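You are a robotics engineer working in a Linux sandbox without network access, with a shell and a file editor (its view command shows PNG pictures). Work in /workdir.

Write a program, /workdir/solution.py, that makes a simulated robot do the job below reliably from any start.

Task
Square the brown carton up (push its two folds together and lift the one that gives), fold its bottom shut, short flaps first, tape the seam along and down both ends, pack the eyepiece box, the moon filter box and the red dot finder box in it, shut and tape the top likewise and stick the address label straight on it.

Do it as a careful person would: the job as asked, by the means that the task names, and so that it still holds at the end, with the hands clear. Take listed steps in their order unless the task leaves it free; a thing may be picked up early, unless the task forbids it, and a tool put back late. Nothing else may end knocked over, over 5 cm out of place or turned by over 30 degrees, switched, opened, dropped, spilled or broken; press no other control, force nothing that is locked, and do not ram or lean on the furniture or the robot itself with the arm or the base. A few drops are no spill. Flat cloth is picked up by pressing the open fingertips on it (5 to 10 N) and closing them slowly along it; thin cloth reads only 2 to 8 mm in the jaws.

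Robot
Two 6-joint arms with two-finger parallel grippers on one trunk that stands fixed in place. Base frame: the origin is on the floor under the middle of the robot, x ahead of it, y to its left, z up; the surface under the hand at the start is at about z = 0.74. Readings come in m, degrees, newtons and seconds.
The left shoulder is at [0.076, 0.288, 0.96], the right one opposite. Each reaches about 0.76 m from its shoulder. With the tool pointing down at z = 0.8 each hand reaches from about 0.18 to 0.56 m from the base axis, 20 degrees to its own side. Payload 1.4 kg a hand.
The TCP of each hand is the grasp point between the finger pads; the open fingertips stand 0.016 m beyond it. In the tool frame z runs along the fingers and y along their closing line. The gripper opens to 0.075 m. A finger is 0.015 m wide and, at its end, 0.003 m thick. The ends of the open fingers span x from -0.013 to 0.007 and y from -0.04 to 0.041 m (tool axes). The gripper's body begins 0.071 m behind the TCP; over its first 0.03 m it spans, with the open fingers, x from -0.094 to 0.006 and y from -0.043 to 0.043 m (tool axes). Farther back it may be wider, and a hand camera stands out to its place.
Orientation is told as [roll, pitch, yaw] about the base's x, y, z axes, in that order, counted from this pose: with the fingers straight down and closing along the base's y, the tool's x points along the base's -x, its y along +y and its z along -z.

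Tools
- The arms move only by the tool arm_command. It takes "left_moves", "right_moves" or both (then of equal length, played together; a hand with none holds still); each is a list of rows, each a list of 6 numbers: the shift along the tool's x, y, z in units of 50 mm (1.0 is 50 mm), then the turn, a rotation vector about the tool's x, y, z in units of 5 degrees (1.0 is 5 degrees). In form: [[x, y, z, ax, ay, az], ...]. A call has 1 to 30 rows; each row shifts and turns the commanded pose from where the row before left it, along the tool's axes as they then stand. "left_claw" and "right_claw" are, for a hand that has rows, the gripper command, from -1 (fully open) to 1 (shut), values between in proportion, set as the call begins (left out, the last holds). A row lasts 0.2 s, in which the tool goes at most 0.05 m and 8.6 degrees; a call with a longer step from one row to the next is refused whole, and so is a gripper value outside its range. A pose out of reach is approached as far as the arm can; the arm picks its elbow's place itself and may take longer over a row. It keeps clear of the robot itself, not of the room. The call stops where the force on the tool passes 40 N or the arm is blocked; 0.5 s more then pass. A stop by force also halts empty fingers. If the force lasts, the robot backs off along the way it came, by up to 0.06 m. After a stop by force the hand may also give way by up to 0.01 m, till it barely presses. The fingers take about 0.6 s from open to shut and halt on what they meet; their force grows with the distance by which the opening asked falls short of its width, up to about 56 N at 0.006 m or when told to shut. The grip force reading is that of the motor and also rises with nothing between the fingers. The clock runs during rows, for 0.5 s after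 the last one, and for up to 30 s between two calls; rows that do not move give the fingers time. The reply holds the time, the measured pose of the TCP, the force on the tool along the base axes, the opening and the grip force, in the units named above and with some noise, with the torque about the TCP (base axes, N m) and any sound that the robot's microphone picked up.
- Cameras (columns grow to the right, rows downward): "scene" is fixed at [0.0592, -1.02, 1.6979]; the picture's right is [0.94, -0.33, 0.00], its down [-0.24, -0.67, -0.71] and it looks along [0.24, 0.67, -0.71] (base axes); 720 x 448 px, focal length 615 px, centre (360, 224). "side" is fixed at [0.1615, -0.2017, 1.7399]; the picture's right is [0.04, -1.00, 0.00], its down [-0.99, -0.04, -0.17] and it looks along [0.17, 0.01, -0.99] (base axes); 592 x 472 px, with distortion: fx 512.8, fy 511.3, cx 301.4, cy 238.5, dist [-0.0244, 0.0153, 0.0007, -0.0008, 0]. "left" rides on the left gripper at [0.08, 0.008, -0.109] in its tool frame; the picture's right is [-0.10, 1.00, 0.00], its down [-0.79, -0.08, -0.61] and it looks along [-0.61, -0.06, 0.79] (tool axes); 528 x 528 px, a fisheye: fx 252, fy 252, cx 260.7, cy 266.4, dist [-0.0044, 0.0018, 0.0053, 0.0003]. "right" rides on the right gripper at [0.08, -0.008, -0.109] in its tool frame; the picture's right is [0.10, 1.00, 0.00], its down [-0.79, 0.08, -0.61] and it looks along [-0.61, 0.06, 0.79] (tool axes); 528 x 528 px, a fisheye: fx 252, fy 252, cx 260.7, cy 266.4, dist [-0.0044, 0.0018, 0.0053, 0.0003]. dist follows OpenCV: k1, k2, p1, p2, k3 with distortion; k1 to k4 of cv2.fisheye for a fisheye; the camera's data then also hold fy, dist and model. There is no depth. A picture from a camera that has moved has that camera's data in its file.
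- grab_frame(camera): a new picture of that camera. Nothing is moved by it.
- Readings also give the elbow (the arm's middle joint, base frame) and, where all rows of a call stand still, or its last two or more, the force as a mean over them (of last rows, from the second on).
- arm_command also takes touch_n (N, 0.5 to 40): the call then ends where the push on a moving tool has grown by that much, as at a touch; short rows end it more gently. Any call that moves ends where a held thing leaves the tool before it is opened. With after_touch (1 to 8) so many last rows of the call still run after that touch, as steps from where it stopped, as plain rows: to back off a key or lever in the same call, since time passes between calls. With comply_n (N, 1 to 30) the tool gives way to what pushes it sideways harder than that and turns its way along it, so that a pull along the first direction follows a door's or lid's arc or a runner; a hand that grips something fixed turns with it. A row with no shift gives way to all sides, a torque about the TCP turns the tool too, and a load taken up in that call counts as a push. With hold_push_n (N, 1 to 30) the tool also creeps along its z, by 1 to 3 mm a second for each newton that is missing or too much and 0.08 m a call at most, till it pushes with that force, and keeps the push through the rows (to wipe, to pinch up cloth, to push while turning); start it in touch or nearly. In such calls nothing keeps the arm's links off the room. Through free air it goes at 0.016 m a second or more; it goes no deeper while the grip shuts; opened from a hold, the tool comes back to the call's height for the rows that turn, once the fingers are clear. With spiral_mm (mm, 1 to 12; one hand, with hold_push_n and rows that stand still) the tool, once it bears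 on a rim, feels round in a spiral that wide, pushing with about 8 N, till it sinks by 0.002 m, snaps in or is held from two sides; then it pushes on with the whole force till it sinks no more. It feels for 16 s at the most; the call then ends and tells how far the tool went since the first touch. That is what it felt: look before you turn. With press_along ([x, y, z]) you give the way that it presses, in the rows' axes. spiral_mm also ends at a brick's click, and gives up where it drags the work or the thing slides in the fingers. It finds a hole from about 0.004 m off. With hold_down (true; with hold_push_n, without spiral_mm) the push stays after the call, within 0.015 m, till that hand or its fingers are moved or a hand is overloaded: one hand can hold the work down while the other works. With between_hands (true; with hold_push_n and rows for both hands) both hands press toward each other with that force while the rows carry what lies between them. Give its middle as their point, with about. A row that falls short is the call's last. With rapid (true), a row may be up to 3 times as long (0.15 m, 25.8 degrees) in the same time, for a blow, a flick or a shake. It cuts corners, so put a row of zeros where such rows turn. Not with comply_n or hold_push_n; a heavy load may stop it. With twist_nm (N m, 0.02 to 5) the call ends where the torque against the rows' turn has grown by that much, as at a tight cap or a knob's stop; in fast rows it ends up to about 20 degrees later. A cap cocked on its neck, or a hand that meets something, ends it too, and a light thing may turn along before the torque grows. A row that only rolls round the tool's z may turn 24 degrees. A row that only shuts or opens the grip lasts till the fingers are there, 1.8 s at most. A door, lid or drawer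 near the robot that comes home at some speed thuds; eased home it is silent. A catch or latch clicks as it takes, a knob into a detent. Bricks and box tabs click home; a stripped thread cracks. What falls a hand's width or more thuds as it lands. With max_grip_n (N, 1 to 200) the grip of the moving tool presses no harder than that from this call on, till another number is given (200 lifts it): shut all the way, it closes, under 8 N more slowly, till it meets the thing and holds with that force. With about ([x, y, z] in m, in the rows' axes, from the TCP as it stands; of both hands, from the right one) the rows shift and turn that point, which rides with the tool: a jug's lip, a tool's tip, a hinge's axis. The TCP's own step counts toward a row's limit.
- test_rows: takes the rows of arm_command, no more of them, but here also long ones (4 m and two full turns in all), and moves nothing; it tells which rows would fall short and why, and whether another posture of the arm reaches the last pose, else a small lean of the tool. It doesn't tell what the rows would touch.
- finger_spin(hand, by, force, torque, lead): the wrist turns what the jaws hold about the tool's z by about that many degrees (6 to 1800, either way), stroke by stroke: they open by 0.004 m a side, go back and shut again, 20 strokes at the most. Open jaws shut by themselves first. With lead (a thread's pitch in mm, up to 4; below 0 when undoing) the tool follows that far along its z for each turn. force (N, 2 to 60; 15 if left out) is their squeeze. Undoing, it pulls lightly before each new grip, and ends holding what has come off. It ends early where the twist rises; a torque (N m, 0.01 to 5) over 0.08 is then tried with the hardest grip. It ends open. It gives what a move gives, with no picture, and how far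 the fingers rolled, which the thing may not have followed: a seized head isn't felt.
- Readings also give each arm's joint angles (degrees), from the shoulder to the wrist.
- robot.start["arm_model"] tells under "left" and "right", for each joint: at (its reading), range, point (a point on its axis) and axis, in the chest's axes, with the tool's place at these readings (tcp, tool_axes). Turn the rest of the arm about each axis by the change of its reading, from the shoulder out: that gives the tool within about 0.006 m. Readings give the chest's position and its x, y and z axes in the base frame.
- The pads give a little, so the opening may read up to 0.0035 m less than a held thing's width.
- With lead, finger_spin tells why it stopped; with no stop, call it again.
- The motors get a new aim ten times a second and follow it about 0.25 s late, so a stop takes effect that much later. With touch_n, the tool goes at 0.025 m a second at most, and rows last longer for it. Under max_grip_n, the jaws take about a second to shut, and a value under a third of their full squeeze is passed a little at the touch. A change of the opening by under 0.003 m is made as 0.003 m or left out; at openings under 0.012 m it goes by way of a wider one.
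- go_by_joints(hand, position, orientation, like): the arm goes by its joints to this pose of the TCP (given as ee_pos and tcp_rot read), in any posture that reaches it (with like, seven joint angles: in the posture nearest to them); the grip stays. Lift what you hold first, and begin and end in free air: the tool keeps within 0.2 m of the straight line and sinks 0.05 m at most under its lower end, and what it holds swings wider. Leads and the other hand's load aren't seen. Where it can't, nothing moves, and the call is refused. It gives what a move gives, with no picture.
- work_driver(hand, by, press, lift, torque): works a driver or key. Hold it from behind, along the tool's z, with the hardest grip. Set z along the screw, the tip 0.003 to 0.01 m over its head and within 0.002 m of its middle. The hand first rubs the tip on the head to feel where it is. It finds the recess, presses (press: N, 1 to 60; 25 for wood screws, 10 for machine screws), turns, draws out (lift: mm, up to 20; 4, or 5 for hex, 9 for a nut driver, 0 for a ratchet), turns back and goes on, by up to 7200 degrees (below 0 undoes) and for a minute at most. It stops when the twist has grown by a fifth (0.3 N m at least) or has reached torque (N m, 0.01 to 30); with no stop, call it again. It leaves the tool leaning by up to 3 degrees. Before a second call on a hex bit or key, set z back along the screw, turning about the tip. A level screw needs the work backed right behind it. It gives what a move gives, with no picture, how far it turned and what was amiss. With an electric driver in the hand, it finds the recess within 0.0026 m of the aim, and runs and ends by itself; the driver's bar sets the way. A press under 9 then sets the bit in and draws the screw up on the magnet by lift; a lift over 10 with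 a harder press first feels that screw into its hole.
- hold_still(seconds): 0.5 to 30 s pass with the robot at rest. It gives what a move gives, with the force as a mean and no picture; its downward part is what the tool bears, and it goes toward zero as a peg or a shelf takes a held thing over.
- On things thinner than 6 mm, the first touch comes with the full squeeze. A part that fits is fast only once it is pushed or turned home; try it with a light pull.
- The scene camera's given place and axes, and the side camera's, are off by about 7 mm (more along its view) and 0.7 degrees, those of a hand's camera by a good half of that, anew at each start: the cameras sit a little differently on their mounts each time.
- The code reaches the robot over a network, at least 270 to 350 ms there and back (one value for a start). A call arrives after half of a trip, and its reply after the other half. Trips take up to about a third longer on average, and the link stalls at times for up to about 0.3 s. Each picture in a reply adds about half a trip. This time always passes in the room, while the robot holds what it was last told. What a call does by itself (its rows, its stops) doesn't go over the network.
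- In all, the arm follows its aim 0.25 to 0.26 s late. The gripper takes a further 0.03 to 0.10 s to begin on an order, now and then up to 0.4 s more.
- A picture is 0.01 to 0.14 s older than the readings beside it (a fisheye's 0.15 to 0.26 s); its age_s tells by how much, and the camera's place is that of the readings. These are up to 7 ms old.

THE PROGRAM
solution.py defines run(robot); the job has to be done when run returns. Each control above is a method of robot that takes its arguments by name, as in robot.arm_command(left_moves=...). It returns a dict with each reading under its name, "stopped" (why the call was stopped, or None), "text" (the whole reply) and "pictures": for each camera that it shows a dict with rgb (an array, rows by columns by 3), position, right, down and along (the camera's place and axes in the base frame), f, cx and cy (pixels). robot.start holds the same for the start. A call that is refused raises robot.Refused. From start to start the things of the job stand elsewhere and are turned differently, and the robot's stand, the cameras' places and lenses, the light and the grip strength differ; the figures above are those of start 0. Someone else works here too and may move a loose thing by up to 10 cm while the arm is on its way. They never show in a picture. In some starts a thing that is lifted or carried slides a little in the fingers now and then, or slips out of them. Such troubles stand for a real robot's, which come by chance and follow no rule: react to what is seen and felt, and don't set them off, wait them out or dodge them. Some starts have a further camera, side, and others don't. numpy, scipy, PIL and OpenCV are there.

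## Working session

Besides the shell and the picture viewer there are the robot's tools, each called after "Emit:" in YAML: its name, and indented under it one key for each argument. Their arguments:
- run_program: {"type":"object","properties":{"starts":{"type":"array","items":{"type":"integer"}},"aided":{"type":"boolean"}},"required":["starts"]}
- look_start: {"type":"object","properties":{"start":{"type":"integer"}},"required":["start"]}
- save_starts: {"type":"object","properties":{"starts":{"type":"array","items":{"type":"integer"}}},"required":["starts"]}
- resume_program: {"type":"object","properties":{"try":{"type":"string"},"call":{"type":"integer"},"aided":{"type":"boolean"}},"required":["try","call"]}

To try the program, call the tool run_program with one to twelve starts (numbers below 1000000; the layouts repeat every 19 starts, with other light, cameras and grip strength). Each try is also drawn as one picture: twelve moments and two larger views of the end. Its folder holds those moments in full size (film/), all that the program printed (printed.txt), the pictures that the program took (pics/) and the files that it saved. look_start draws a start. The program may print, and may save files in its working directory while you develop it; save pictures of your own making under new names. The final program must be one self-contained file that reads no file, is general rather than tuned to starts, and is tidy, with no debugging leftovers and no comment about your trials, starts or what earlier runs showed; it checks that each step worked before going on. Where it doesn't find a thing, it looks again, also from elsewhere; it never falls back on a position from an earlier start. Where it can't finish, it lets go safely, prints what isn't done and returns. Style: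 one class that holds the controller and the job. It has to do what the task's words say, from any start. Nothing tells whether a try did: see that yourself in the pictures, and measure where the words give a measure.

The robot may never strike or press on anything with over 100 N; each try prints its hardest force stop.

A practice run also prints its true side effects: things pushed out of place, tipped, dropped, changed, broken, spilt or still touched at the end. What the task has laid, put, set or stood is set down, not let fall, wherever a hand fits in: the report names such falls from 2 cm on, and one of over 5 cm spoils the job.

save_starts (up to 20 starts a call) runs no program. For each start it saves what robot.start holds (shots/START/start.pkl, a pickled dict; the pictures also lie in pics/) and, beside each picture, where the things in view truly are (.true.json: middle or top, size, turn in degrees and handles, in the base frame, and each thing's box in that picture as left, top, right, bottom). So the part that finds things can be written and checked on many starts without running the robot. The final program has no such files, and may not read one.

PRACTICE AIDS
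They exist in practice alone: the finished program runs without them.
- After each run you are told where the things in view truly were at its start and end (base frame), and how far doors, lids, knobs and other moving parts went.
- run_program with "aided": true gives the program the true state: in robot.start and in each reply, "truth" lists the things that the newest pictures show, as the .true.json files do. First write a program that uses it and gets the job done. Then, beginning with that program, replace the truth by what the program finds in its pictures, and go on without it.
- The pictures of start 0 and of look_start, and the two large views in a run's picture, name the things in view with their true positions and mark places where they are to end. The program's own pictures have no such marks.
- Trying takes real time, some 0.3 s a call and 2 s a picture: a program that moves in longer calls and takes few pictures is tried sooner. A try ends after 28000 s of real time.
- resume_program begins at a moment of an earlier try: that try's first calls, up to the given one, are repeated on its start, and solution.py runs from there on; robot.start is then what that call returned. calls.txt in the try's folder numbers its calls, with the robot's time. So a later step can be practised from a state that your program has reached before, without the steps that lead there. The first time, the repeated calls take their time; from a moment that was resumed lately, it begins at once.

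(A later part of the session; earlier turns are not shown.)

```bash
cd /workdir; cat src/a_geometry.py src/b_things.py src/d_planning.py
```

```text
"""Erects a flat carton, tapes its bottom, packs it, tapes its top and labels it.

Lengths are in metres, forces in newtons, joint angles in radians and all other angles in degrees.
"""
import copy
import itertools
from collections import namedtuple

import cv2
import numpy as np
from scipy.interpolate import interp1d
from scipy.sparse.csgraph import dijkstra
from scipy.spatial.transform import Rotation, Slerp

X, Y, Z = np.eye(3)
LEFT, RIGHT = HANDS = ("left", "right")
SIDE, OTHER = {LEFT: 1, RIGHT: -1}, {LEFT: RIGHT, RIGHT: LEFT}
TABLE = 0.74


# ---------------------------------------------------------------- geometry

Box = namedtuple("Box", "centre half axes")


def vec(*values):
    return np.array(values, float)


def norm(v):
    return np.linalg.norm(v, axis=-1)


def dot(a, b):
    return (a * b).sum(-1)


def unit(v):
    return v / (norm(v)[..., None] + 1e-12)


def cos(degrees):
    return np.cos(np.radians(degrees))


def sin(degrees):
    return np.sin(np.radians(degrees))


def heading(yaw):
    return vec(cos(yaw), sin(yaw), 0)


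def turn(axis, degrees):
    return Rotation.from_rotvec(np.multiply.outer(np.radians(degrees), axis)).as_matrix()


def wrapped(degrees, period=360):
    return (degrees + period / 2) % period - period / 2


def block(centre, size, axes=np.eye(3)):
    return Box(vec(*centre), vec(*size) / 2, axes)


def placed(boxes, origin, axes):
    return [Box(origin + axes @ box.centre, box.half, axes @ box.axes) for box in boxes]


def distance(points, boxes):
    """Signed distance from each point to the nearest box."""
    points = np.asarray(points, np.float32)
    nearest = np.full(points.shape[:-1], 1.0, np.float32)
    flat = points.reshape(-1, 3).T
    for centre, half, axes in boxes:
        beyond = np.abs(np.float32(axes.T) @ flat - np.float32(centre @ axes)[:, None]) - np.float32(half)[:, None]
        gap = np.sqrt((np.maximum(beyond, 0) ** 2).sum(0)) + np.minimum(beyond.max(0), 0)
        nearest = np.minimum(nearest, gap.reshape(nearest.shape))
    return nearest


def hidden(points, eye, boxes):
    """Whether a box stands between the eye and each point."""
    result = np.zeros(len(points), bool)
    for centre, half, axes in boxes:
        start, way = (eye - centre) @ axes, (points - eye) @ axes + 1e-12
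        inner = np.maximum(half - 0.0002, 0)
        near, far = (-inner - start) / way, (inner - start) / way
        enter, leave = np.minimum(near, far).max(1), np.maximum(near, far).min(1)
        result |= (enter < leave) & (enter < 1) & (leave > 0)
    return result


# ---------------------------------------------------------------- the arms

JOINT_RANGE = np.radians([[-148, 173], [-88, 118], [2, 175], [-88, 88], [2, 178], [-118, 118]])
JOINT_STIFFNESS = vec(80, 80, 80, 10, 10, 10)
UPPER_ARM, FOREARM, FOREARM_KINK = 0.264, 0.2522, np.radians(13.75)
TOOL_DOWN = np.diag([-1.0, 1.0, -1.0])
TIP = 0.016
OPEN = 0.075

Arm = namedtuple("Arm", "tcp axes pivots spindles")


def forward(hand, joints):
    """The tool's pose and each joint's place and axis, for one or many sets of joint angles."""
    side = SIDE[hand]
    q = np.moveaxis(joints, -1, 0)[..., None]
    out = X * np.cos(q[0]) - side * Y * np.sin(q[0])
    across = np.cross(Z, out)

    def pitched(angle):
        return out * np.sin(angle) + Z * np.cos(angle)

    base = vec(0.06, 0.3 * side, 0.96) + 0 * out
    shoulder = base + 0.02 * out
    elbow = shoulder + UPPER_ARM * pitched(q[1])
    wrist = elbow + FOREARM * pitched(q[1] + q[2] - FOREARM_KINK)
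    link = pitched(q[1] + q[2] + q[3])
    head = wrist + 0.074 * link
    z = link * np.sin(q[4]) - side * across * np.cos(q[4])
    unrolled = np.cross(across, link)
    x = unrolled * np.cos(q[5]) - side * np.cross(z, unrolled) * np.sin(q[5])
    return Arm(head + 0.1663 * z + 0.044 * x, np.stack([x, np.cross(z, x), z], -1),
               np.stack([base, shoulder, elbow, wrist, head, head], -2),
               np.stack([-side * Z + 0 * out, across, across, across, -side * unrolled, -side * z], -2))


def inverse(hand, tcp, axes):
    """Joint angles for one or many tool poses; NaN where the arm is too short."""
    side = SIDE[hand]
    x, z = axes[..., 0], axes[..., 2]
    head = tcp - 0.1663 * z - 0.044 * x - vec(0.06, 0.3 * side, 0.96)
    out = unit(head * vec(1, 1, 0))
    across = np.cross(Z, out)
    pitch = (np.arctan2(dot(z, out), z[..., 2]) + 1) % (2 * np.pi) - 1
    reach, rise = dot(head, out) - 0.02 - 0.074 * np.sin(pitch), head[..., 2] - 0.074 * np.cos(pitch)
    with np.errstate(invalid="ignore"):
        bend = np.arccos((reach ** 2 + rise ** 2 - UPPER_ARM ** 2 - FOREARM ** 2) / (2 * UPPER_ARM * FOREARM))
    lift = np.arctan2(reach, rise) - np.arctan2(FOREARM * np.sin(bend), UPPER_ARM + FOREARM * np.cos(bend))
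    unrolled = np.cross(across, out * np.sin(pitch)[..., None] + Z * np.cos(pitch)[..., None])
    return np.stack([-side * np.arctan2(out[..., 1], out[..., 0]), lift, bend + FOREARM_KINK,
                     pitch - lift - bend - FOREARM_KINK, np.arccos(np.clip(-side * dot(z, across), -1, 1)),
                     -side * np.arctan2(dot(x, np.cross(z, unrolled)), dot(x, unrolled))], -1)


def leeway(joints):
    """Degrees to the nearest joint limit or to the stretched elbow."""
    room = np.minimum(joints - JOINT_RANGE[:, 0], JOINT_RANGE[:, 1] - joints)
    room[..., 2] -= FOREARM_KINK + 0.1
    return np.degrees(np.nan_to_num(room.min(-1), nan=-1))


def levers(arm, point):
    """How fast a point on the hand moves with each joint."""
    return np.cross(arm.spindles, point[..., None, :] - arm.pivots)


def fingertip(axes, way, width=0.0):
    """The fingertips' foremost point along a way, from the TCP."""
    corners = [(x, y * (width / 2 + 0.003), TIP) for x in (-0.013, 0.007) for y in (-1, 1)]
    corners = vec(*corners) @ np.swapaxes(axes, -1, -2)
    weight = np.exp(corners @ unit(way) / 0.0007)[..., None]
    return (weight * corners).sum(-2) / weight.sum(-2)


def hand_spheres(hand, width):
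    """Spheres (x, y, z, radius; tool frame) that fill the fingers, the gripper's body and the camera."""
    spheres = []
    for depth, count in ((0.08, 2), (0.18, 3), (0.3, 3), (0.45, 4), (0.62, 4), (0.8, 5), (1.0, 5)):
        radius = 0.0015 + 0.0115 * depth
        for x, side in itertools.product(np.linspace(0.007 - radius, -0.007 - 0.080 * depth ** 1.25, count), (-1, 1)):
            spheres.append((x, side * (width / 2 + radius), 0.0145 - 0.0725 * depth, min(radius, 0.013 + 0.05 * x)))
    spheres += [(x, y, -0.074, 0.014) for x in np.linspace(-0.008, -0.081, 4) for y in np.linspace(-0.034, 0.034, 4)]
    spheres += [(-0.044, 0, z, 0.03) for z in (-0.1, -0.135, -0.17)]
    spheres += [(x, 0.008 * SIDE[hand], -0.12, 0.008) for x in np.linspace(0, 0.06, 5)]
    return vec(*spheres, (0.088, 0.008 * SIDE[hand], -0.117, 0.019))


def arm_spheres(hand, joints, tool):
    """Centres and radii of spheres that fill the whole arm, with the given ones on its tool."""
    arm = forward(hand, joints)
    base, shoulder, elbow, wrist, head, _ = np.moveaxis(arm.pivots, -2, 0)
    across, outward = arm.spindles[..., 1, :], SIDE[hand] * arm.spindles[..., 4, :]
    knee = elbow + 0.058 * np.cross(unit(wrist - elbow), across) + 0.014 * unit(wrist - elbow)
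    hinge = (elbow + knee) / 2 + 0.02 * unit(wrist - elbow)
    links = [(head + 0.045 * outward, head + 0.072 * outward, 2, 0.034), (wrist, head + 0.05 * outward, 2, 0.036),
             (knee, wrist, 7, 0.04), (hinge - 0.04 * across, hinge + 0.04 * across, 2, 0.05), (shoulder, elbow, 6, 0.045),
             (base - 0.045 * Z, base - 0.09 * Z, 2, 0.055)]
    centres = [np.linspace(start, end, count, axis=-2) for start, end, count, _ in links]
    radii = [np.full(count, radius) for _, _, count, radius in links]
    carried = arm.tcp[..., None, :] + tool[:, :3] @ np.swapaxes(arm.axes, -1, -2)
    return np.concatenate([carried] + centres, -2), np.concatenate([tool[:, 3]] + radii)


MOUNT = block((0.03, 0, 0.8175), (0.284, 0.864, 0.079))


# ---------------------------------------------------------------- the things

LENGTH, WIDTH, HEIGHT, FLAP, PLY = 0.21, 0.15, 0.101, 0.075, 0.0035
HINGE = (0.051, 0.047)
GOODS = {"red dot finder box": ((0.04, 0.1, 0.04), "orange"),
         "eyepiece box": ((0.044, 0.075, 0.044), "blue"),
         "moon filter box": ((0.045, 0.05, 0.025), "green")}
BOARD = (0.19, 0.12, 0.009)
LABEL = (0.076, 0.114, 0.0006)
BUTT, REEL, ROLLER = vec(-0.14, -0.017, 0), vec(0.036, 0.01, 0), vec(0.1415, -0.05, 0)


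def carton_parts(corner, *flaps):
    """Four walls, four upper flaps and four lower flaps, each four in the order -y, +x, +y, -x."""
    half_side = WIDTH / 2 * heading(corner)
    corners = [x * LENGTH / 2 * X + y * half_side for x, y in ((-1, -1), (1, -1), (1, 1), (-1, 1))]
    parts = [None] * 12
    for i in range(4):
        start, end = corners[i], corners[(i + 1) % 4]
        middle, along, span = (start + end) / 2, unit(end - start), norm(end - start)
        out = vec(along[1], -along[0], 0)
        parts[i] = block(middle + out * PLY / 2, (span, PLY, HEIGHT), np.column_stack([along, -out, Z]))
        for index, up in ((i, Z), (4 + i, -Z)):
            way, face = up * cos(flaps[index]) - out * sin(flaps[index]), out * cos(flaps[index]) + up * sin(flaps[index])
            parts[4 + index] = block(middle + HINGE[i % 2] * up + FLAP / 2 * way + PLY / 2 * face,
                                     (span - 0.008, PLY, FLAP), np.column_stack([along, face, way]))
    return parts


def drum(centre, radius, height, count):
    width = 2 * radius * np.tan(np.pi / 2 / count)
    return [block(centre, (2 * radius, width, height), turn(Z, 180 * i / count)) for i in range(count)]


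def solid(*size):
    return [block((0, 0, 0), size)]


def gun_parts():
    return [block((-0.088, -0.017, 0), (0.128, 0.02, 0.03)), *drum(REEL, 0.052, 0.047, 6),
            *drum(REEL, 0.035, 0.053, 5), block(ROLLER, (0.022, 0.022, 0.052))]


def feeder_parts():
    return [block((0, 0, 0), LABEL), block((0, 0.029, -0.039), (0.117, 0.107, 0.072))]


def sign_parts():
    return [block((0.074, 0, 0.128), (0.002, 0.418, 0.296), turn(Y, 30))]


def table_parts():
    return [block((0.5, -0.4, -0.02), (1.0, 1.6, 0.04))]


class Thing:
    """Boxes with a state: x, y, z, yaw, pitch, roll and the numbers that its shape depends on."""

    def __init__(self, parts, position, yaw=0, pitch=0, roll=0, shape=(), colour=None):
        self.parts, self.colour = parts, colour
        self.state = vec(*position, yaw, pitch, roll, *shape)

    @property
    def centre(self):
        return self.state[:3].copy()

    @property
    def yaw(self):
        return self.state[3]

    @property
    def axes(self):
        return Rotation.from_euler("ZYX", self.state[3:6], degrees=True).as_matrix()

    @property
    def boxes(self):
        return placed(self.parts(*self.state[6:]), self.centre, self.axes)

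    def changed(self, index, values):
        other = copy.copy(self)
        other.state = self.state.copy()
        other.state[index] = values
        return other

    def posed(self, centre, axes):
        return self.changed(slice(6), np.r_[centre, Rotation.from_matrix(axes).as_euler("ZYX", degrees=True)])


class Outline:
    """Points along the edges of a thing, which follow it when its state changes."""

    def __init__(self, thing, step):
        boxes, rows = thing.boxes, []
        for (index, box), axis in itertools.product(enumerate(boxes), range(3)):
            count = int(2 * box.half[axis] / step + 0.3)
            along, first, second = np.roll(np.eye(3), -axis, 0)
            for a, b, i in itertools.product((-first, first), (-second, second), range(count)):
                rows.append((index, a + b + along * ((2 * i + 1) / count - 1), along, a, b))
        self.owner = np.array([row[0] for row in rows])
        self.local = np.array([row[1:] for row in rows])
        points = self.of(thing)[:, 0]
        free = np.all([(self.owner == i) | (distance(points, [box]) > 0.0001) for i, box in enumerate(boxes)], 0)
        self.owner, self.local = self.owner[free], self.local[free]

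    def of(self, thing):
        """For each point: its place, the way of its edge and the normals of the two faces that meet there."""
        centres, halves, axes = (np.array(column)[self.owner] for column in zip(*thing.boxes))
        edges = self.local.copy()
        edges[:, 0] *= halves
        edges = edges @ np.swapaxes(axes, 1, 2)
        edges[:, 0] += centres
        return edges



# ---------------------------------------------------------------- planning

ZERO = np.zeros(3)
JOINT_TRAVEL = vec(0.45, 0.4, 0.3, 0.33, 0.33, 0.3)
FEASIBLE = 30

# The point to be at. With a way, the fingertips lead along it; work holds the boxes of the thing being worked on.
Step = namedtuple("Step", "point way force twist work", defaults=(None, ZERO, np.eye(3), ()))


def orientations(step, spins):
    """Orientations of the tool, evenly spread between straight down and level."""
    return np.concatenate([turn(heading(azimuth), lean) @ turn(Z, np.arange(0, 360, 360 / spins)) @ TOOL_DOWN
                           for lean in np.arange(0, 89, step)
                           for azimuth in np.linspace(0, 360, max(1, int(360 * sin(lean) / step)), endpoint=False)])


ANY = orientations(9, 24)


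def apart(axes, other):
    """The angle between orientations."""
    return np.degrees(np.arccos(np.clip(((axes * other).sum((-1, -2)) - 1) / 2, -1, 1)))


def clearance(spheres, boxes):
    """The gap from each of an arm's spheres to the boxes. The last eight, above the elbow, can only meet the other arm."""
    centres, radii = spheres
    gaps = distance(centres, boxes) - radii
    gaps[..., -8:] = 1
    return gaps


def between_spheres(own, other):
    """For each of the own spheres the gap to the nearest of the others."""
    (a, own_radii), (b, other_radii) = own, other
    a, b = np.float32(a), np.float32(b)
    squares = (a * a).sum(-1)[..., None] + (b * b).sum(-1)[..., None, :] - 2 * a @ np.swapaxes(b, -1, -2)
    return (np.sqrt(np.abs(squares)) - np.float32(other_radii)).min(-1) - own_radii


class Hand:
    """A hand with its opening and what it holds: a thing, given in the tool's frame, of some weight."""

    def __init__(self, name, calibration, width=0.0, held=None, weight=0.0):
        self.name, self.calibration, self.width, self.held, self.weight = name, calibration, width, held, weight
        self.tool = hand_spheres(name, width)
        if held:
            points = Outline(held, 0.03).of(held)[:, 0]
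            self.tool = np.vstack([self.tool, np.c_[points, np.full(len(points), 0.002)]])

    def set(self, width, held=None, weight=0.0):
        return Hand(self.name, self.calibration, width, held, weight)

    def spheres(self, joints):
        return arm_spheres(self.name, joints, self.tool)

    def order(self, joints):
        """The readings to ask for, so that the joints truly stand so under the load."""
        if self.held:
            arm = forward(self.name, joints)
            joints = joints + levers(arm, arm.tcp + arm.axes @ self.held.centre) @ Z * self.weight / JOINT_STIFFNESS
        return joints - self.calibration.offsets(self.name)


class Reach:
    """A hand that is to pass through steps, in one of the orientations offered, with a point of its tool."""

    def __init__(self, hand, steps, offered, dislike=0, at=ZERO, berth=0.012):
        self.hand, self.steps, self.offered, self.at, self.berth = hand, steps, offered, at, berth
        self.dislike = dislike + np.zeros(len(offered))
        self.axes, self.bias, self.cost = offered[0] if len(offered) == 1 else None, ZERO, np.inf

    def prefer(self, joints):
        """Prefers the orientations in which the first step is a short way from these joint angles."""
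        way = norm((self.joints(self.steps[0], self.offered)[0] - joints) * JOINT_TRAVEL)
        self.dislike = self.dislike + np.nan_to_num(way / 0.6) ** 2

    def working_point(self, step, axes):
        return axes @ self.at if step.way is None else fingertip(axes, step.way, self.hand.width)

    def joints(self, step, axes=None):
        """The joint angles at the step, and those from which the soft joints give way to them under its force."""
        axes, point = step.twist @ (self.axes if axes is None else axes), step.point + self.bias
        joints = inverse(self.hand.name, point - self.working_point(step, axes), axes)
        return joints, joints + levers(forward(self.hand.name, joints), point) @ step.force / JOINT_STIFFNESS

    def strain(self):
        """What each orientation costs by dislike, by nearness to the joints' limits and by giving way."""
        cost, fit = np.full(len(self.offered), np.inf), np.flatnonzero(self.dislike < FEASIBLE)
        room, lag = np.full(len(fit), 90.0), np.zeros(len(fit))
        for step in self.steps:
            joints, pushing = self.joints(step, self.offered[fit])
            order = self.hand.order(pushing)
            room = np.minimum(room, np.minimum(leeway(self.hand.order(joints)), leeway(order) + 3))
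            lag = np.maximum(lag, norm(forward(self.hand.name, order).tcp - forward(self.hand.name, joints).tcp))
            fit, room, lag = fit[room > 4], room[room > 4], lag[room > 4]
        cost[fit] = self.dislike[fit] + (np.maximum(18 - room, 0) / 6) ** 2 + (np.maximum(lag - 0.085, 0) / 0.022) ** 2
        return cost

    def crowding(self, axes, boxes, others):
        """By how much the hand comes too near to the boxes, the work and the other arm, for each orientation."""
        worst = np.zeros(len(axes))
        for i in range(max(len(places) for places in [self.steps] + others)):
            step = self.steps[min(i, len(self.steps) - 1)]
            spheres = self.hand.spheres(self.joints(step, axes)[0])
            berth = np.clip(0.13 * norm(spheres[0] - step.point) - 0.003, -0.003, self.berth)
            lack = berth - clearance(spheres, boxes + list(step.work))
            for places in others:
                lack = np.maximum(lack, self.berth - between_spheres(spheres, places[min(i, len(places) - 1)]))
            worst = np.maximum(worst, lack.max(-1))
        return worst

    def choose(self, strain, boxes, others):
        order, best = np.argsort(strain), (FEASIBLE, None)
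        for chunk in np.split(order, [8, 32, *range(96, len(order), 128)]):
            chunk = chunk[strain[chunk] < best[0] - 0.05]
            if len(chunk):
                cost = strain[chunk] + (self.crowding(self.offered[chunk], boxes, others) / 0.003) ** 2
                best = min(best, (cost.min(), self.offered[chunk[cost.argmin()]]), key=lambda pair: pair[0])
        return best


def plan(reaches, boxes, parked=()):
    """Gives each reach its orientation and returns the cost, which is infinite if they cannot be done."""
    strains, least = {reach: reach.strain() for reach in reaches}, np.inf
    for order in itertools.permutations(reaches):
        others, choices = [[spheres] for spheres in parked], {}
        for reach in order:
            cost, axes = reach.choose(strains[reach], boxes, others)
            if axes is None:
                break
            choices[reach] = cost, axes
            others.append([reach.hand.spheres(reach.joints(step, axes)[0]) for step in reach.steps])
        if not choices:
            break
        if len(choices) == len(reaches) and sum(cost for cost, _ in choices.values()) < least:
            least = sum(cost for cost, _ in choices.values())
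            for reach in reaches:
                reach.cost, reach.axes = choices[reach]
    return least


def resampled(path, count):
    lengths = np.r_[0, np.cumsum(norm(np.diff(path, axis=0) * JOINT_TRAVEL) + 1e-9)]
    return np.transpose([np.interp(np.linspace(0, lengths[-1], count), lengths, joint) for joint in np.transpose(path)])


def route(hand, start, goal, boxes, other, berth):
    """Joint angles that lead the hand through free air from start to goal, or None."""
    def gaps(joints):
        spheres = hand.spheres(joints)
        return spheres[0], np.minimum(clearance(spheres, boxes), between_spheres(spheres, other))

    def free(joints):
        centres, gap = gaps(joints)
        needed = np.min([0.1 * norm(centres - place) + room - 0.004 for place, room in ends], 0)
        return (gap > np.minimum(needed, berth)).all(-1)

    ends, nodes, chance = [gaps(start), gaps(goal)], [], np.random.default_rng(0)
    for arm in (forward(hand.name, start), forward(hand.name, goal)):
        for back, up in ((0.04, 0), (0.09, 0), (0, 0.05), (0, 0.11), (0, 0.18), (0.05, 0.05), (0.07, 0.12)):
            nodes.append(inverse(hand.name, arm.tcp - back * arm.axes[:, 2] + up * Z, arm.axes))
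    high = [nodes[3], nodes[10], start, goal, inverse(hand.name, vec(0.3, 0.3 * SIDE[hand.name], 1.05), TOOL_DOWN)]
    high = np.array([node for node in high if np.isfinite(node).all()])
    scatter = chance.dirichlet(np.full(len(high), 0.5), 120) @ high + chance.normal(0, 0.2, (120, 6))
    nodes = np.vstack([nodes, scatter])
    nodes = nodes[leeway(hand.order(nodes)) > 3]
    nodes = np.vstack([start, goal, nodes[free(nodes)][:60]])
    lengths, checked = norm((nodes[:, None] - nodes) * JOINT_TRAVEL) + 0.03, set()
    while len(checked) < 400:
        before, path = dijkstra(lengths, indices=1, return_predecessors=True)[1], [0]
        if before[0] < 0:
            break
        while path[-1] != 1:
            path.append(before[path[-1]])
        for edge in zip(path, path[1:]):
            if edge not in checked:
                checked.add(edge)
                if not free(np.linspace(*nodes[list(edge)], int(lengths[edge] / 0.018) + 2)).all():
                    lengths[edge] = lengths[edge[::-1]] = np.inf
                    break
        else:
            return nodes[path]
    return None
```

```bash
cd /workdir; cat dev/devjob.py dev/dryrun.py solution.py tools/t.sh; cat dev/replay.py
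```

```text
"""Development wrapper: logging, saved views, checkpoints."""
import sys, os, pickle, time, json
sys.path.insert(0,'/workdir/dev')
from job import *
np.set_printoptions(precision=3,suppress=True,linewidth=200)
def mm(v,k=1000): return ','.join(f'{x*k:.0f}' for x in np.ravel(v))
class Dev(Job):
    def __init__(s,robot):
        s.fake=type(robot).__name__=='Fake'; s.n=0; s.T={}; s.last={}; s.t0=time.process_time(); s.w0=time.time(); s.stage=None; s.scores={}
        s.resumed=robot.start.get('time',1)>0.01 and os.path.exists('/workdir/dev/resume.txt')
        if s.resumed:
            tr,n=open('/workdir/dev/resume.txt').read().split(); s.__dict__.update(pickle.load(open(f'/workdir/runs/{tr}/state{n}.pkl','rb'))); s.robot=robot; s.last={}
            s.fake=type(robot).__name__=='Fake'; s.t0=time.process_time(); s.w0=time.time()
            if 'left_ee_pos' in robot.start: s.reading=robot.start
            s.__dict__.setdefault('sounds',''); s.__dict__.setdefault('astray',set())
        else: super().__init__(robot)
        s.absorb(s.reading); s.changes()
    def absorb(s,r):
        s.seen=[]
        for t in r.get('truth') or []: k=t['name'].replace('brown carton ',''); s.T[k]=t; s.seen.append(k)
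    def call(s,control,**k):
        r=super().call(control,**k); s.n+=1; s.absorb(r)
        if not s.fake:
            with open('log.pkl','ab') as f: pickle.dump((s.n,control,dict(s.aim),{k:v for k,v in r.items() if k!='pictures'}),f)
            if control=='arm_command':
                s.note(s.state(),False)
                for l in r['text'].split('\n'):
                    if not l.startswith(('time','left_','right_','chest','left joints allow','right joints allow','stops so far')): s.note('     > '+l[:200],'rip' not in l)
        return r
    def note(s,txt,show=True):
        if show and not getattr(s,'quiet',0): print(txt)
        if not s.fake:
            with open('trace.txt','a') as f: f.write(txt+'\n')
    def caller(s):
        f=sys._getframe(1); o=[]
        while f: o.append(f.f_code.co_name); f=f.f_back
        return [n for n in o if n not in('caller','state','call','move','follow','carry_on','<genexpr>','withdraw','begin','<dictcomp>')][0][:6]
    def state(s):
        o=f'[{s.n}] {s.reading["time"]:.0f} {s.caller()}'
        for h in HANDS:
            a=s.arm(h); e=forward(h,s.read_joints(h)).tcp-forward(h,s.aim[h]).tcp
            o+=f' |{h[0]} {mm(a.tcp)} e{mm(e)} F{mm(s.reading[h+"_force"],1)} w{s.reading[h+"_grip_width"]*1000:.0f}'
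        for h in HANDS:
            H=s.hands[h].held; nm=H and (H.parts is gun_parts and 'red tape gun' or [k for k,v in GOODS.items() if v[1]==H.colour][:1] and [k for k,v in GOODS.items() if v[1]==H.colour][0])
            if nm and nm in s.seen:
                a=s.arm(h); t=s.T[nm]; o+=' held '+mm((vec(*t['centre'])-a.tcp)@a.axes-H.centre)
                if 'handles' in t: o+=' hd '+mm((vec(*t['handles'][0])-a.tcp)@a.axes-H.centre-H.axes@vec(-.093,-.018,0))
        return o+' '+s.changes()
    def changes(s):
        o=[]
        for k in s.seen:
            t=s.T[k]
            if k in('inside','back wall') or 'centre' not in t: continue
            v=(round(t['now']),) if 'now' in t else (*[round(x*1000) for x in t['centre']],round(t.get('yaw',0)),t.get('tilt',0))
            n='W' if k.endswith('wall') else (k[0]+k.split()[1][0].upper() if 'now' in t else {'brown carton':'C','red tape gun':'G'}.get(k,k[:5]))
            key=n if n=='W' else k
            if key not in s.last: s.last[key]=v
            if max(abs(a-b) for a,b in zip(v,s.last[key]))>1: o.append(n+'='+','.join(map(str,v))); s.last[key]=v
        return ' '.join(o)
    def view(s,camera):
        v=super().view(camera)
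        if not s.fake:
            os.makedirs('my',exist_ok=True); p=dict(s.reading['pictures'][camera]); cv2.imwrite(f'my/{s.n:03d}_{camera}.png',p.pop('rgb')[...,::-1])
            pickle.dump((p,v.joints,v.readings,{k:s.T[k] for k in s.seen},s.things),open(f'my/{s.n:03d}_{camera}.pkl','wb'))
        return v
    def mark(s,stage):
        s.stage=stage; s.note(f'== {s.n} {stage} t={s.reading["time"]:.0f} cpu={time.process_time()-s.t0:.0f} wall={time.time()-s.w0:.0f}')
        s.save()
    def save(s):
        if not s.fake: pickle.dump({k:({a:b for a,b in v.items() if a!='pictures'} if k=='reading' else v) for k,v in s.__dict__.items() if k!='robot'},open(f'state{s.n}.pkl','wb'))
    def truth_carton(s):
        """centre, yaw and angles from the aided truth"""
        T=s.T; g=lambda k:vec(*T[k]['centre']); c=(g('brown carton')+g('back wall'))/2
        return c,T['brown carton']['yaw'],T['left wall']['now']
    def track(s,*g,**k):
        if s.fake:
            if not k.get('sight'): s.look(g[0].centre+.03*Z)
            s.carton=g[0]; return
        try: super().track(*g,**k)
        finally:
            try:
                c,yaw,W=s.truth_carton(); t=s.carton; fl={k[0]+k.split()[1][0].upper():round(v['now']) for k,v in s.T.items() if 'flap' in k and abs(v['now'])>4}
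                s.note(f'  track {s.n} sc{mm(s.scores,100)} at {mm(t.centre)} y{t.yaw:.0f} err {mm(t.centre-c)} y{wrapped(t.yaw-yaw,180):.1f} W{t.state[6]:.0f}/{W:.0f} fl {mm(t.state[7:11],1)} {fl} guess {mm(t.centre-g[0].centre)} y{t.yaw-g[0].yaw:.0f}')
            except Exception as e: s.note(f'  track ? {e!r}')
            s.save()
    def find(s,name,hand):
        if s.fake: s.look(s.things[name].centre,{hand:SIDES[hand]},.17); return
        try: super().find(name,hand)
        finally: s.cmp('find',name); s.save()
    def stayed(s,name,hand):
        if s.fake: return True
        r=super().stayed(name,hand); s.cmp(f'stayed {r}',name); return r
    def cmp(s,what,name):
        t=s.things[name]; T=s.T.get({'gun':'red tape gun','feeder':'address label'}.get(name,name))
        s.note(f'  {what} {s.n} {name[:4]} sc{mm(s.scores,100)} at {mm(t.centre)} y{t.yaw:.0f}'+(f' err {mm(t.centre-T["centre"])} y{wrapped(t.yaw-T["yaw"],180):.1f}' if T else ''))
    def grip(s,hand,*a):
        r=super().grip(hand,*a)
        if s.fake and hand.held: s.reading[hand.name+'_grip_width']=r=hand.width
        return r
    def holds(s,hand): return s.fake or super().holds(hand)
    def survey(s):
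        if s.fake: s.things.update(pickle.load(open('/workdir/dev/layouts.pkl','rb'))[s.robot.n%19]); s.gun_home=s.things['gun']; return
        try: super().survey()
        finally:
            o=f'  survey sc{mm(list(s.scores.values()),100)}'
            for k,n in(('eyepiece box',)*2,('gun','red tape gun'),('feeder','address label')):
                if n in s.T and k in s.things: o+=f' {k[:3]} {mm(s.things[k].centre[:2]-s.T[n]["centre"][:2])} y{wrapped(s.things[k].yaw-s.T[n]["yaw"],180):.0f}'
            if 'carton' in s.things: o+=f' car {mm((s.carton.centre-s.truth_carton()[0])[:2])} sign {mm(s.things["sign"].centre[:2])}'
            s.note(o)
    def begin(s,*reaches,rest=0):
        if not rest:
            d=lambda r:'-' if r.axes is None else f'{r.hand.name[0]}{r.cost:.1f}/t{np.degrees(np.arccos(-r.axes[2,2])):.0f}a{np.degrees(np.arctan2(-r.axes[1,2],-r.axes[0,2])):.0f}c{np.degrees(np.arctan2(r.axes[1,0],r.axes[0,0])):.0f}'
            s.note(f'  {s.n} {s.caller()} '+' '.join(map(d,reaches)),s.fake or max(r.cost for r in reaches)>5)
        super().begin(*reaches,rest=rest)
    def follow(s,steps,*a,**k):
        if s.fake: steps={r:[x._replace(force=ZERO) for x in (p[:1] if s.caller()=='push_f' and len(p)==2 else p)] for r,p in steps.items()}
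        return super().follow(steps,*a,**k)
    def steps(s,names):
        for n in names[names.index(s.stage)+1 if s.stage in names else 0:]:
            try: getattr(s,n)()
            except Unfinished as e: s.note(f'UNFINISHED {n}: {e}'); return False
            except Exception as e:
                import traceback; s.note(traceback.format_exc(),False); s.note(f'CRASH {n}: {e!r} at '+' < '.join(f'{f.name}:{f.lineno}' for f in traceback.extract_tb(e.__traceback__)[::-1][:4])); return False
            s.mark(n)
        return True
    def shut(s): s.carton=flaps_at(flaps_at(s.carton,ENDS,86),(FAR,NEAR),45)
    def fix(s,i,v): s.carton=s.carton.changed(i,v)
"""python dev/dryrun.py LAYOUTS STEPS  (comma separated) - kinematic dry run"""
import sys; sys.path.insert(0,'/workdir/dev')
from fake import *; from devjob import *
import traceback
for n in map(int,sys.argv[1].split(',')):
    print('LAYOUT',n); j=Dev(Fake(n)); j.quiet=len(sys.argv)>3
    try: ok=j.steps(['survey']+sys.argv[2].split(',')); print(n,ok,j.stage,round(j.reading['time']),j.n,round(time.process_time()-j.t0))
    except Exception: traceback.print_exc()
import sys; sys.path.insert(0,'/workdir/dev')
from devjob import *
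def run(robot):
    j=Dev(robot); j.steps(['survey','square','stand_up','fold_short_flaps','fold_long_flaps','tape','turn_over'])
#!/bin/sh
# t.sh RUN_start FROM TO : trace lines between two call numbers
awk -v a=$2 -v b=$3 '{ if (match($0,/^\[[0-9]+\]/)) n=substr($0,2,RLENGTH-2)+0; if (n>=a && n<=b) print }' /workdir/runs/$1/trace.txt | sed 's/ w0//g; s/-0\b/0/g' | cut -c1-${4:-190}
"""offline access to the views that a run saved"""
import sys,glob,re; sys.path.insert(0,'/workdir/dev')
from devjob import *
from lab import overlay,grid
def job(run,n=None):
    S=sorted(int(re.findall(r'state(\d+)',f)[0]) for f in glob.glob(f'/workdir/runs/{run}/state*.pkl')); k=max([x for x in S if n is None or x<=n] or S[:1])
    j=Dev.__new__(Dev); j.__dict__.update(pickle.load(open(f'/workdir/runs/{run}/state{k}.pkl','rb'))); j.fake=True; return j
def load(run,calls):
    vs=[];T={}
    for c in calls:
        for f in glob.glob(f'/workdir/runs/{run}/my/{c:03d}_*.pkl'):
            p,q,rd,t,things=pickle.load(open(f,'rb')); p['rgb']=cv2.imread(f[:-3]+'png')[...,::-1].copy(); v=View(f[:-4].split('_')[-1],p,q); v.readings=rd; vs.append(v); T.update(t)
    return vs,T,things
def looks(run): return [int(os.path.basename(f)[:3]) for f in sorted(glob.glob(f'/workdir/runs/{run}/my/*_scene.pkl'))]
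```

```bash
cd /workdir; tools/t.sh 061_start4 236 272 200; ls runs/061_start4 runs/061_start4/my | head -60
```

```text
[239] 469 travel |l 295,-26,895 e2,-1,6 F1,1,1 |r 467,-272,897 e-3,-3,1 F-2,1,0 
[240] 470 settle |l 295,-25,894 e1,0,5 F0,0,0 |r 467,-272,897 e-3,-3,0 F0,1,-1 
[241] 473 swing |l 316,-46,901 e-24,21,-41 F-6,6,1 |r 448,-246,897 e11,-14,-4 F3,-4,0 C=360,-163,867,-50,90
[242] 474 feel |l 316,-46,901 e-24,21,-41 F-5,6,0 |r 448,-246,897 e11,-14,-4 F4,-5,0 
[243] 475 swing |l 310,-38,915 e-24,22,-43 F-5,6,-2 |r 427,-247,915 e12,-12,-6 F5,-6,-1 C=343,-160,887,-54,97
[244] 477 swing |l 311,-27,932 e-20,22,-40 F-4,5,-1 |r 405,-250,933 e13,-12,-6 F4,-5,-1 C=326,-155,911,-62,109
[245] 478 swing |l 317,-16,948 e-15,23,-42 F-2,5,-2 |r 377,-252,956 e10,-10,-5 F2,-6,-1 C=313,-142,964,-72,157
[246] 479 swing |l 333,-31,976 e-4,6,-5 F-2,1,-1 |r 350,-249,958 e3,-4,-5 F1,-1,-1 C=390,-115,895,-81,180
[247] 480 swing |l 336,-35,969 e1,0,5 F0,0,1 |r 348,-248,949 e2,-3,2 F0,-1,1 
[248] 482 swing |l 328,-14,943 e1,-4,8 F0,0,1 |r 357,-256,946 e-2,3,2 F-1,0,0 
[249] 483 swing |l 321,17,943 e1,-2,0 F2,-1,0 |r 363,-285,947 e0,3,3 F-1,2,0 
[250] 486 travel |l 346,-11,1007 e0,1,-7 F0,0,-1 |r 389,-289,969 e-2,0,-5 F0,0,-1 
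[254] 489 travel |l 305,-70,1009 e-2,2,1 F0,2,0 |r 353,-268,974 e1,0,0 F0,-1,0 
  track 257 sc60 at 388,-119,818 y-80 err -3,-1,0 y1.1 W91/88 fl 0,0,0,0 {'lB': 90, 'fB': 90, 'bB': 89, 'rB': 90} guess -52,1,0 y0
  257 stand_ l1.1/t28a-0c0 r0.3/t27a-170c77
[258] 498 travel |l 236,-143,911 e0,-2,6 F0,0,1 w45 |r 330,-401,1030 e2,1,-4 F-1,2,-1 
[259] 499 settle |l 236,-143,911 e0,-2,6 F0,1,0 w45 |r 330,-401,1030 e2,0,-4 F-1,0,-2 
[260] 501 settle |l 283,-136,903 e-4,-2,5 F-1,0,0 w45 |r 330,-402,1030 e2,0,-4 F0,1,-1 
[261] 504 grip |l 284,-136,905 e-2,-1,7 F0,0,3 w3 |r 330,-402,1031 e2,0,-4 F0,1,-1 C=392,-115,896,-80,180 fT=-6
[262] 509 stand_ |l 478,-31,909 e-3,0,2 F-5,3,-2 w3 |r 330,-402,1031 e2,0,-3 F0,2,-1 C=482,-27,800,-52,93 fT=-1
[263] 510 settle |l 482,-32,901 e1,-1,7 F0,0,3 w3 |r 330,-402,1031 e2,0,-3 F1,1,0 C=484,-31,792,-52,89 fT=3
[264] 511 settle |l 480,-33,902 e2,0,-2 F2,-1,0 w3 |r 330,-402,1031 e2,0,-3 F-1,0,0 
[265] 513 grip |l 478,-31,898 e0,1,-6 F0,0,1 w45 |r 330,-402,1031 e2,0,-3 F0,0,-2 fT=1
[266] 514 stand_ |l 477,-31,950 e-1,-1,2 F-4,3,-2 w45 |r 330,-402,1031 e2,-1,-3 F0,1,0 
[267] 517 travel |l 430,20,1009 e3,-2,-5 F4,-2,1 w45 |r 368,-249,943 e-1,-2,1 F0,0,0 
  track 270 sc60 at 424,-80,794 y128 err -1,1,0 y0.3 W92/88 fl 1,1,1,0 {'lB': 90, 'fB': 90, 'bB': 89, 'rB': 90} guess 4,0,0 y-1
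== 270 turn_over t=517 cpu=11 wall=68
runs/061_start4:
calls.txt
film
film.png
log.pkl
my
pics
printed.txt
solution.py
state257.pkl
state270.pkl
trace.txt

runs/061_start4/my:
251_left.pkl
251_left.png
252_right.pkl
252_right.png
253_scene.pkl
253_scene.png
255_left.pkl
255_left.png
256_right.pkl
256_right.png
257_scene.pkl
257_scene.png
268_left.pkl
268_left.png
269_right.pkl
269_right.png
270_scene.pkl
270_scene.png
--
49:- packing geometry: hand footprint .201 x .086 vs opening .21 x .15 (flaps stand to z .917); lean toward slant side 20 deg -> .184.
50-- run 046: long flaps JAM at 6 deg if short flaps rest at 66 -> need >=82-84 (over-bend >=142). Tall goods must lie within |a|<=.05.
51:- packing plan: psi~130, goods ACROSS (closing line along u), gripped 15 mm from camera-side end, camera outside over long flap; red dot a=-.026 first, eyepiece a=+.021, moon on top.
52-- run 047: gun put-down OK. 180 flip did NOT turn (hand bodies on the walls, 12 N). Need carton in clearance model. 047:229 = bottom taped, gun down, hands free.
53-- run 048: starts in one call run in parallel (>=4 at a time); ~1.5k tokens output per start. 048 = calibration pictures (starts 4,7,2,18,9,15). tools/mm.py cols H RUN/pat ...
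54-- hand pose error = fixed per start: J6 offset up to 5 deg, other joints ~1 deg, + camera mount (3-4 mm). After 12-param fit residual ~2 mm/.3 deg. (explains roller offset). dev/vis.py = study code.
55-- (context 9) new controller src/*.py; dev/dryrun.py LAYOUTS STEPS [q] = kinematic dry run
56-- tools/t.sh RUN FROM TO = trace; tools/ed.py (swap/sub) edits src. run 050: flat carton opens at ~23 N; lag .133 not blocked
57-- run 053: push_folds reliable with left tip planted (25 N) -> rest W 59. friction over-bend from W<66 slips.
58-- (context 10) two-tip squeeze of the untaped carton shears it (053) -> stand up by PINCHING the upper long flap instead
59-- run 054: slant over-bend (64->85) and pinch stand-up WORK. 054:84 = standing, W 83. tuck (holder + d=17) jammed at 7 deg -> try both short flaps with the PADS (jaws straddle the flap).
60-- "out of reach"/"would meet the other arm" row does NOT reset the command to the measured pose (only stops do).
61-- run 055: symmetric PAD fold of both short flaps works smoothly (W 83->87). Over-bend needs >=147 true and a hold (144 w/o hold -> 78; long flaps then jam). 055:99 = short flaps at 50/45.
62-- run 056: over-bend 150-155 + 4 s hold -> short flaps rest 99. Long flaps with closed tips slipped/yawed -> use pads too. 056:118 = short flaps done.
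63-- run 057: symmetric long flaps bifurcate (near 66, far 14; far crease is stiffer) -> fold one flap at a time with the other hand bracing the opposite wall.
```

```bash
cd /workdir; cat runs/061_start4/printed.txt | tail -20; ls runs/061_start4/film
```

```text
  track 257 sc60 at 388,-119,818 y-80 err -3,-1,-0 y1.1 W91/88 fl 0,0,0,0 {'lB': 90, 'fB': 90, 'bB': 89, 'rB': 90} guess -52,1,-0 y0
  track 270 sc60 at 424,-80,794 y128 err -1,1,0 y0.3 W92/88 fl 1,1,1,0 {'lB': 90, 'fB': 90, 'bB': 89, 'rB': 90} guess 4,0,0 y-1
== 270 turn_over t=517 cpu=11 wall=68
00_323s.png
01_343s.png
02_363s.png
03_407s.png
04_432s.png
05_454s.png
06_460s.png
07_486s.png
08_487s.png
09_517s.png
10_518s.png
11_519s.png
```

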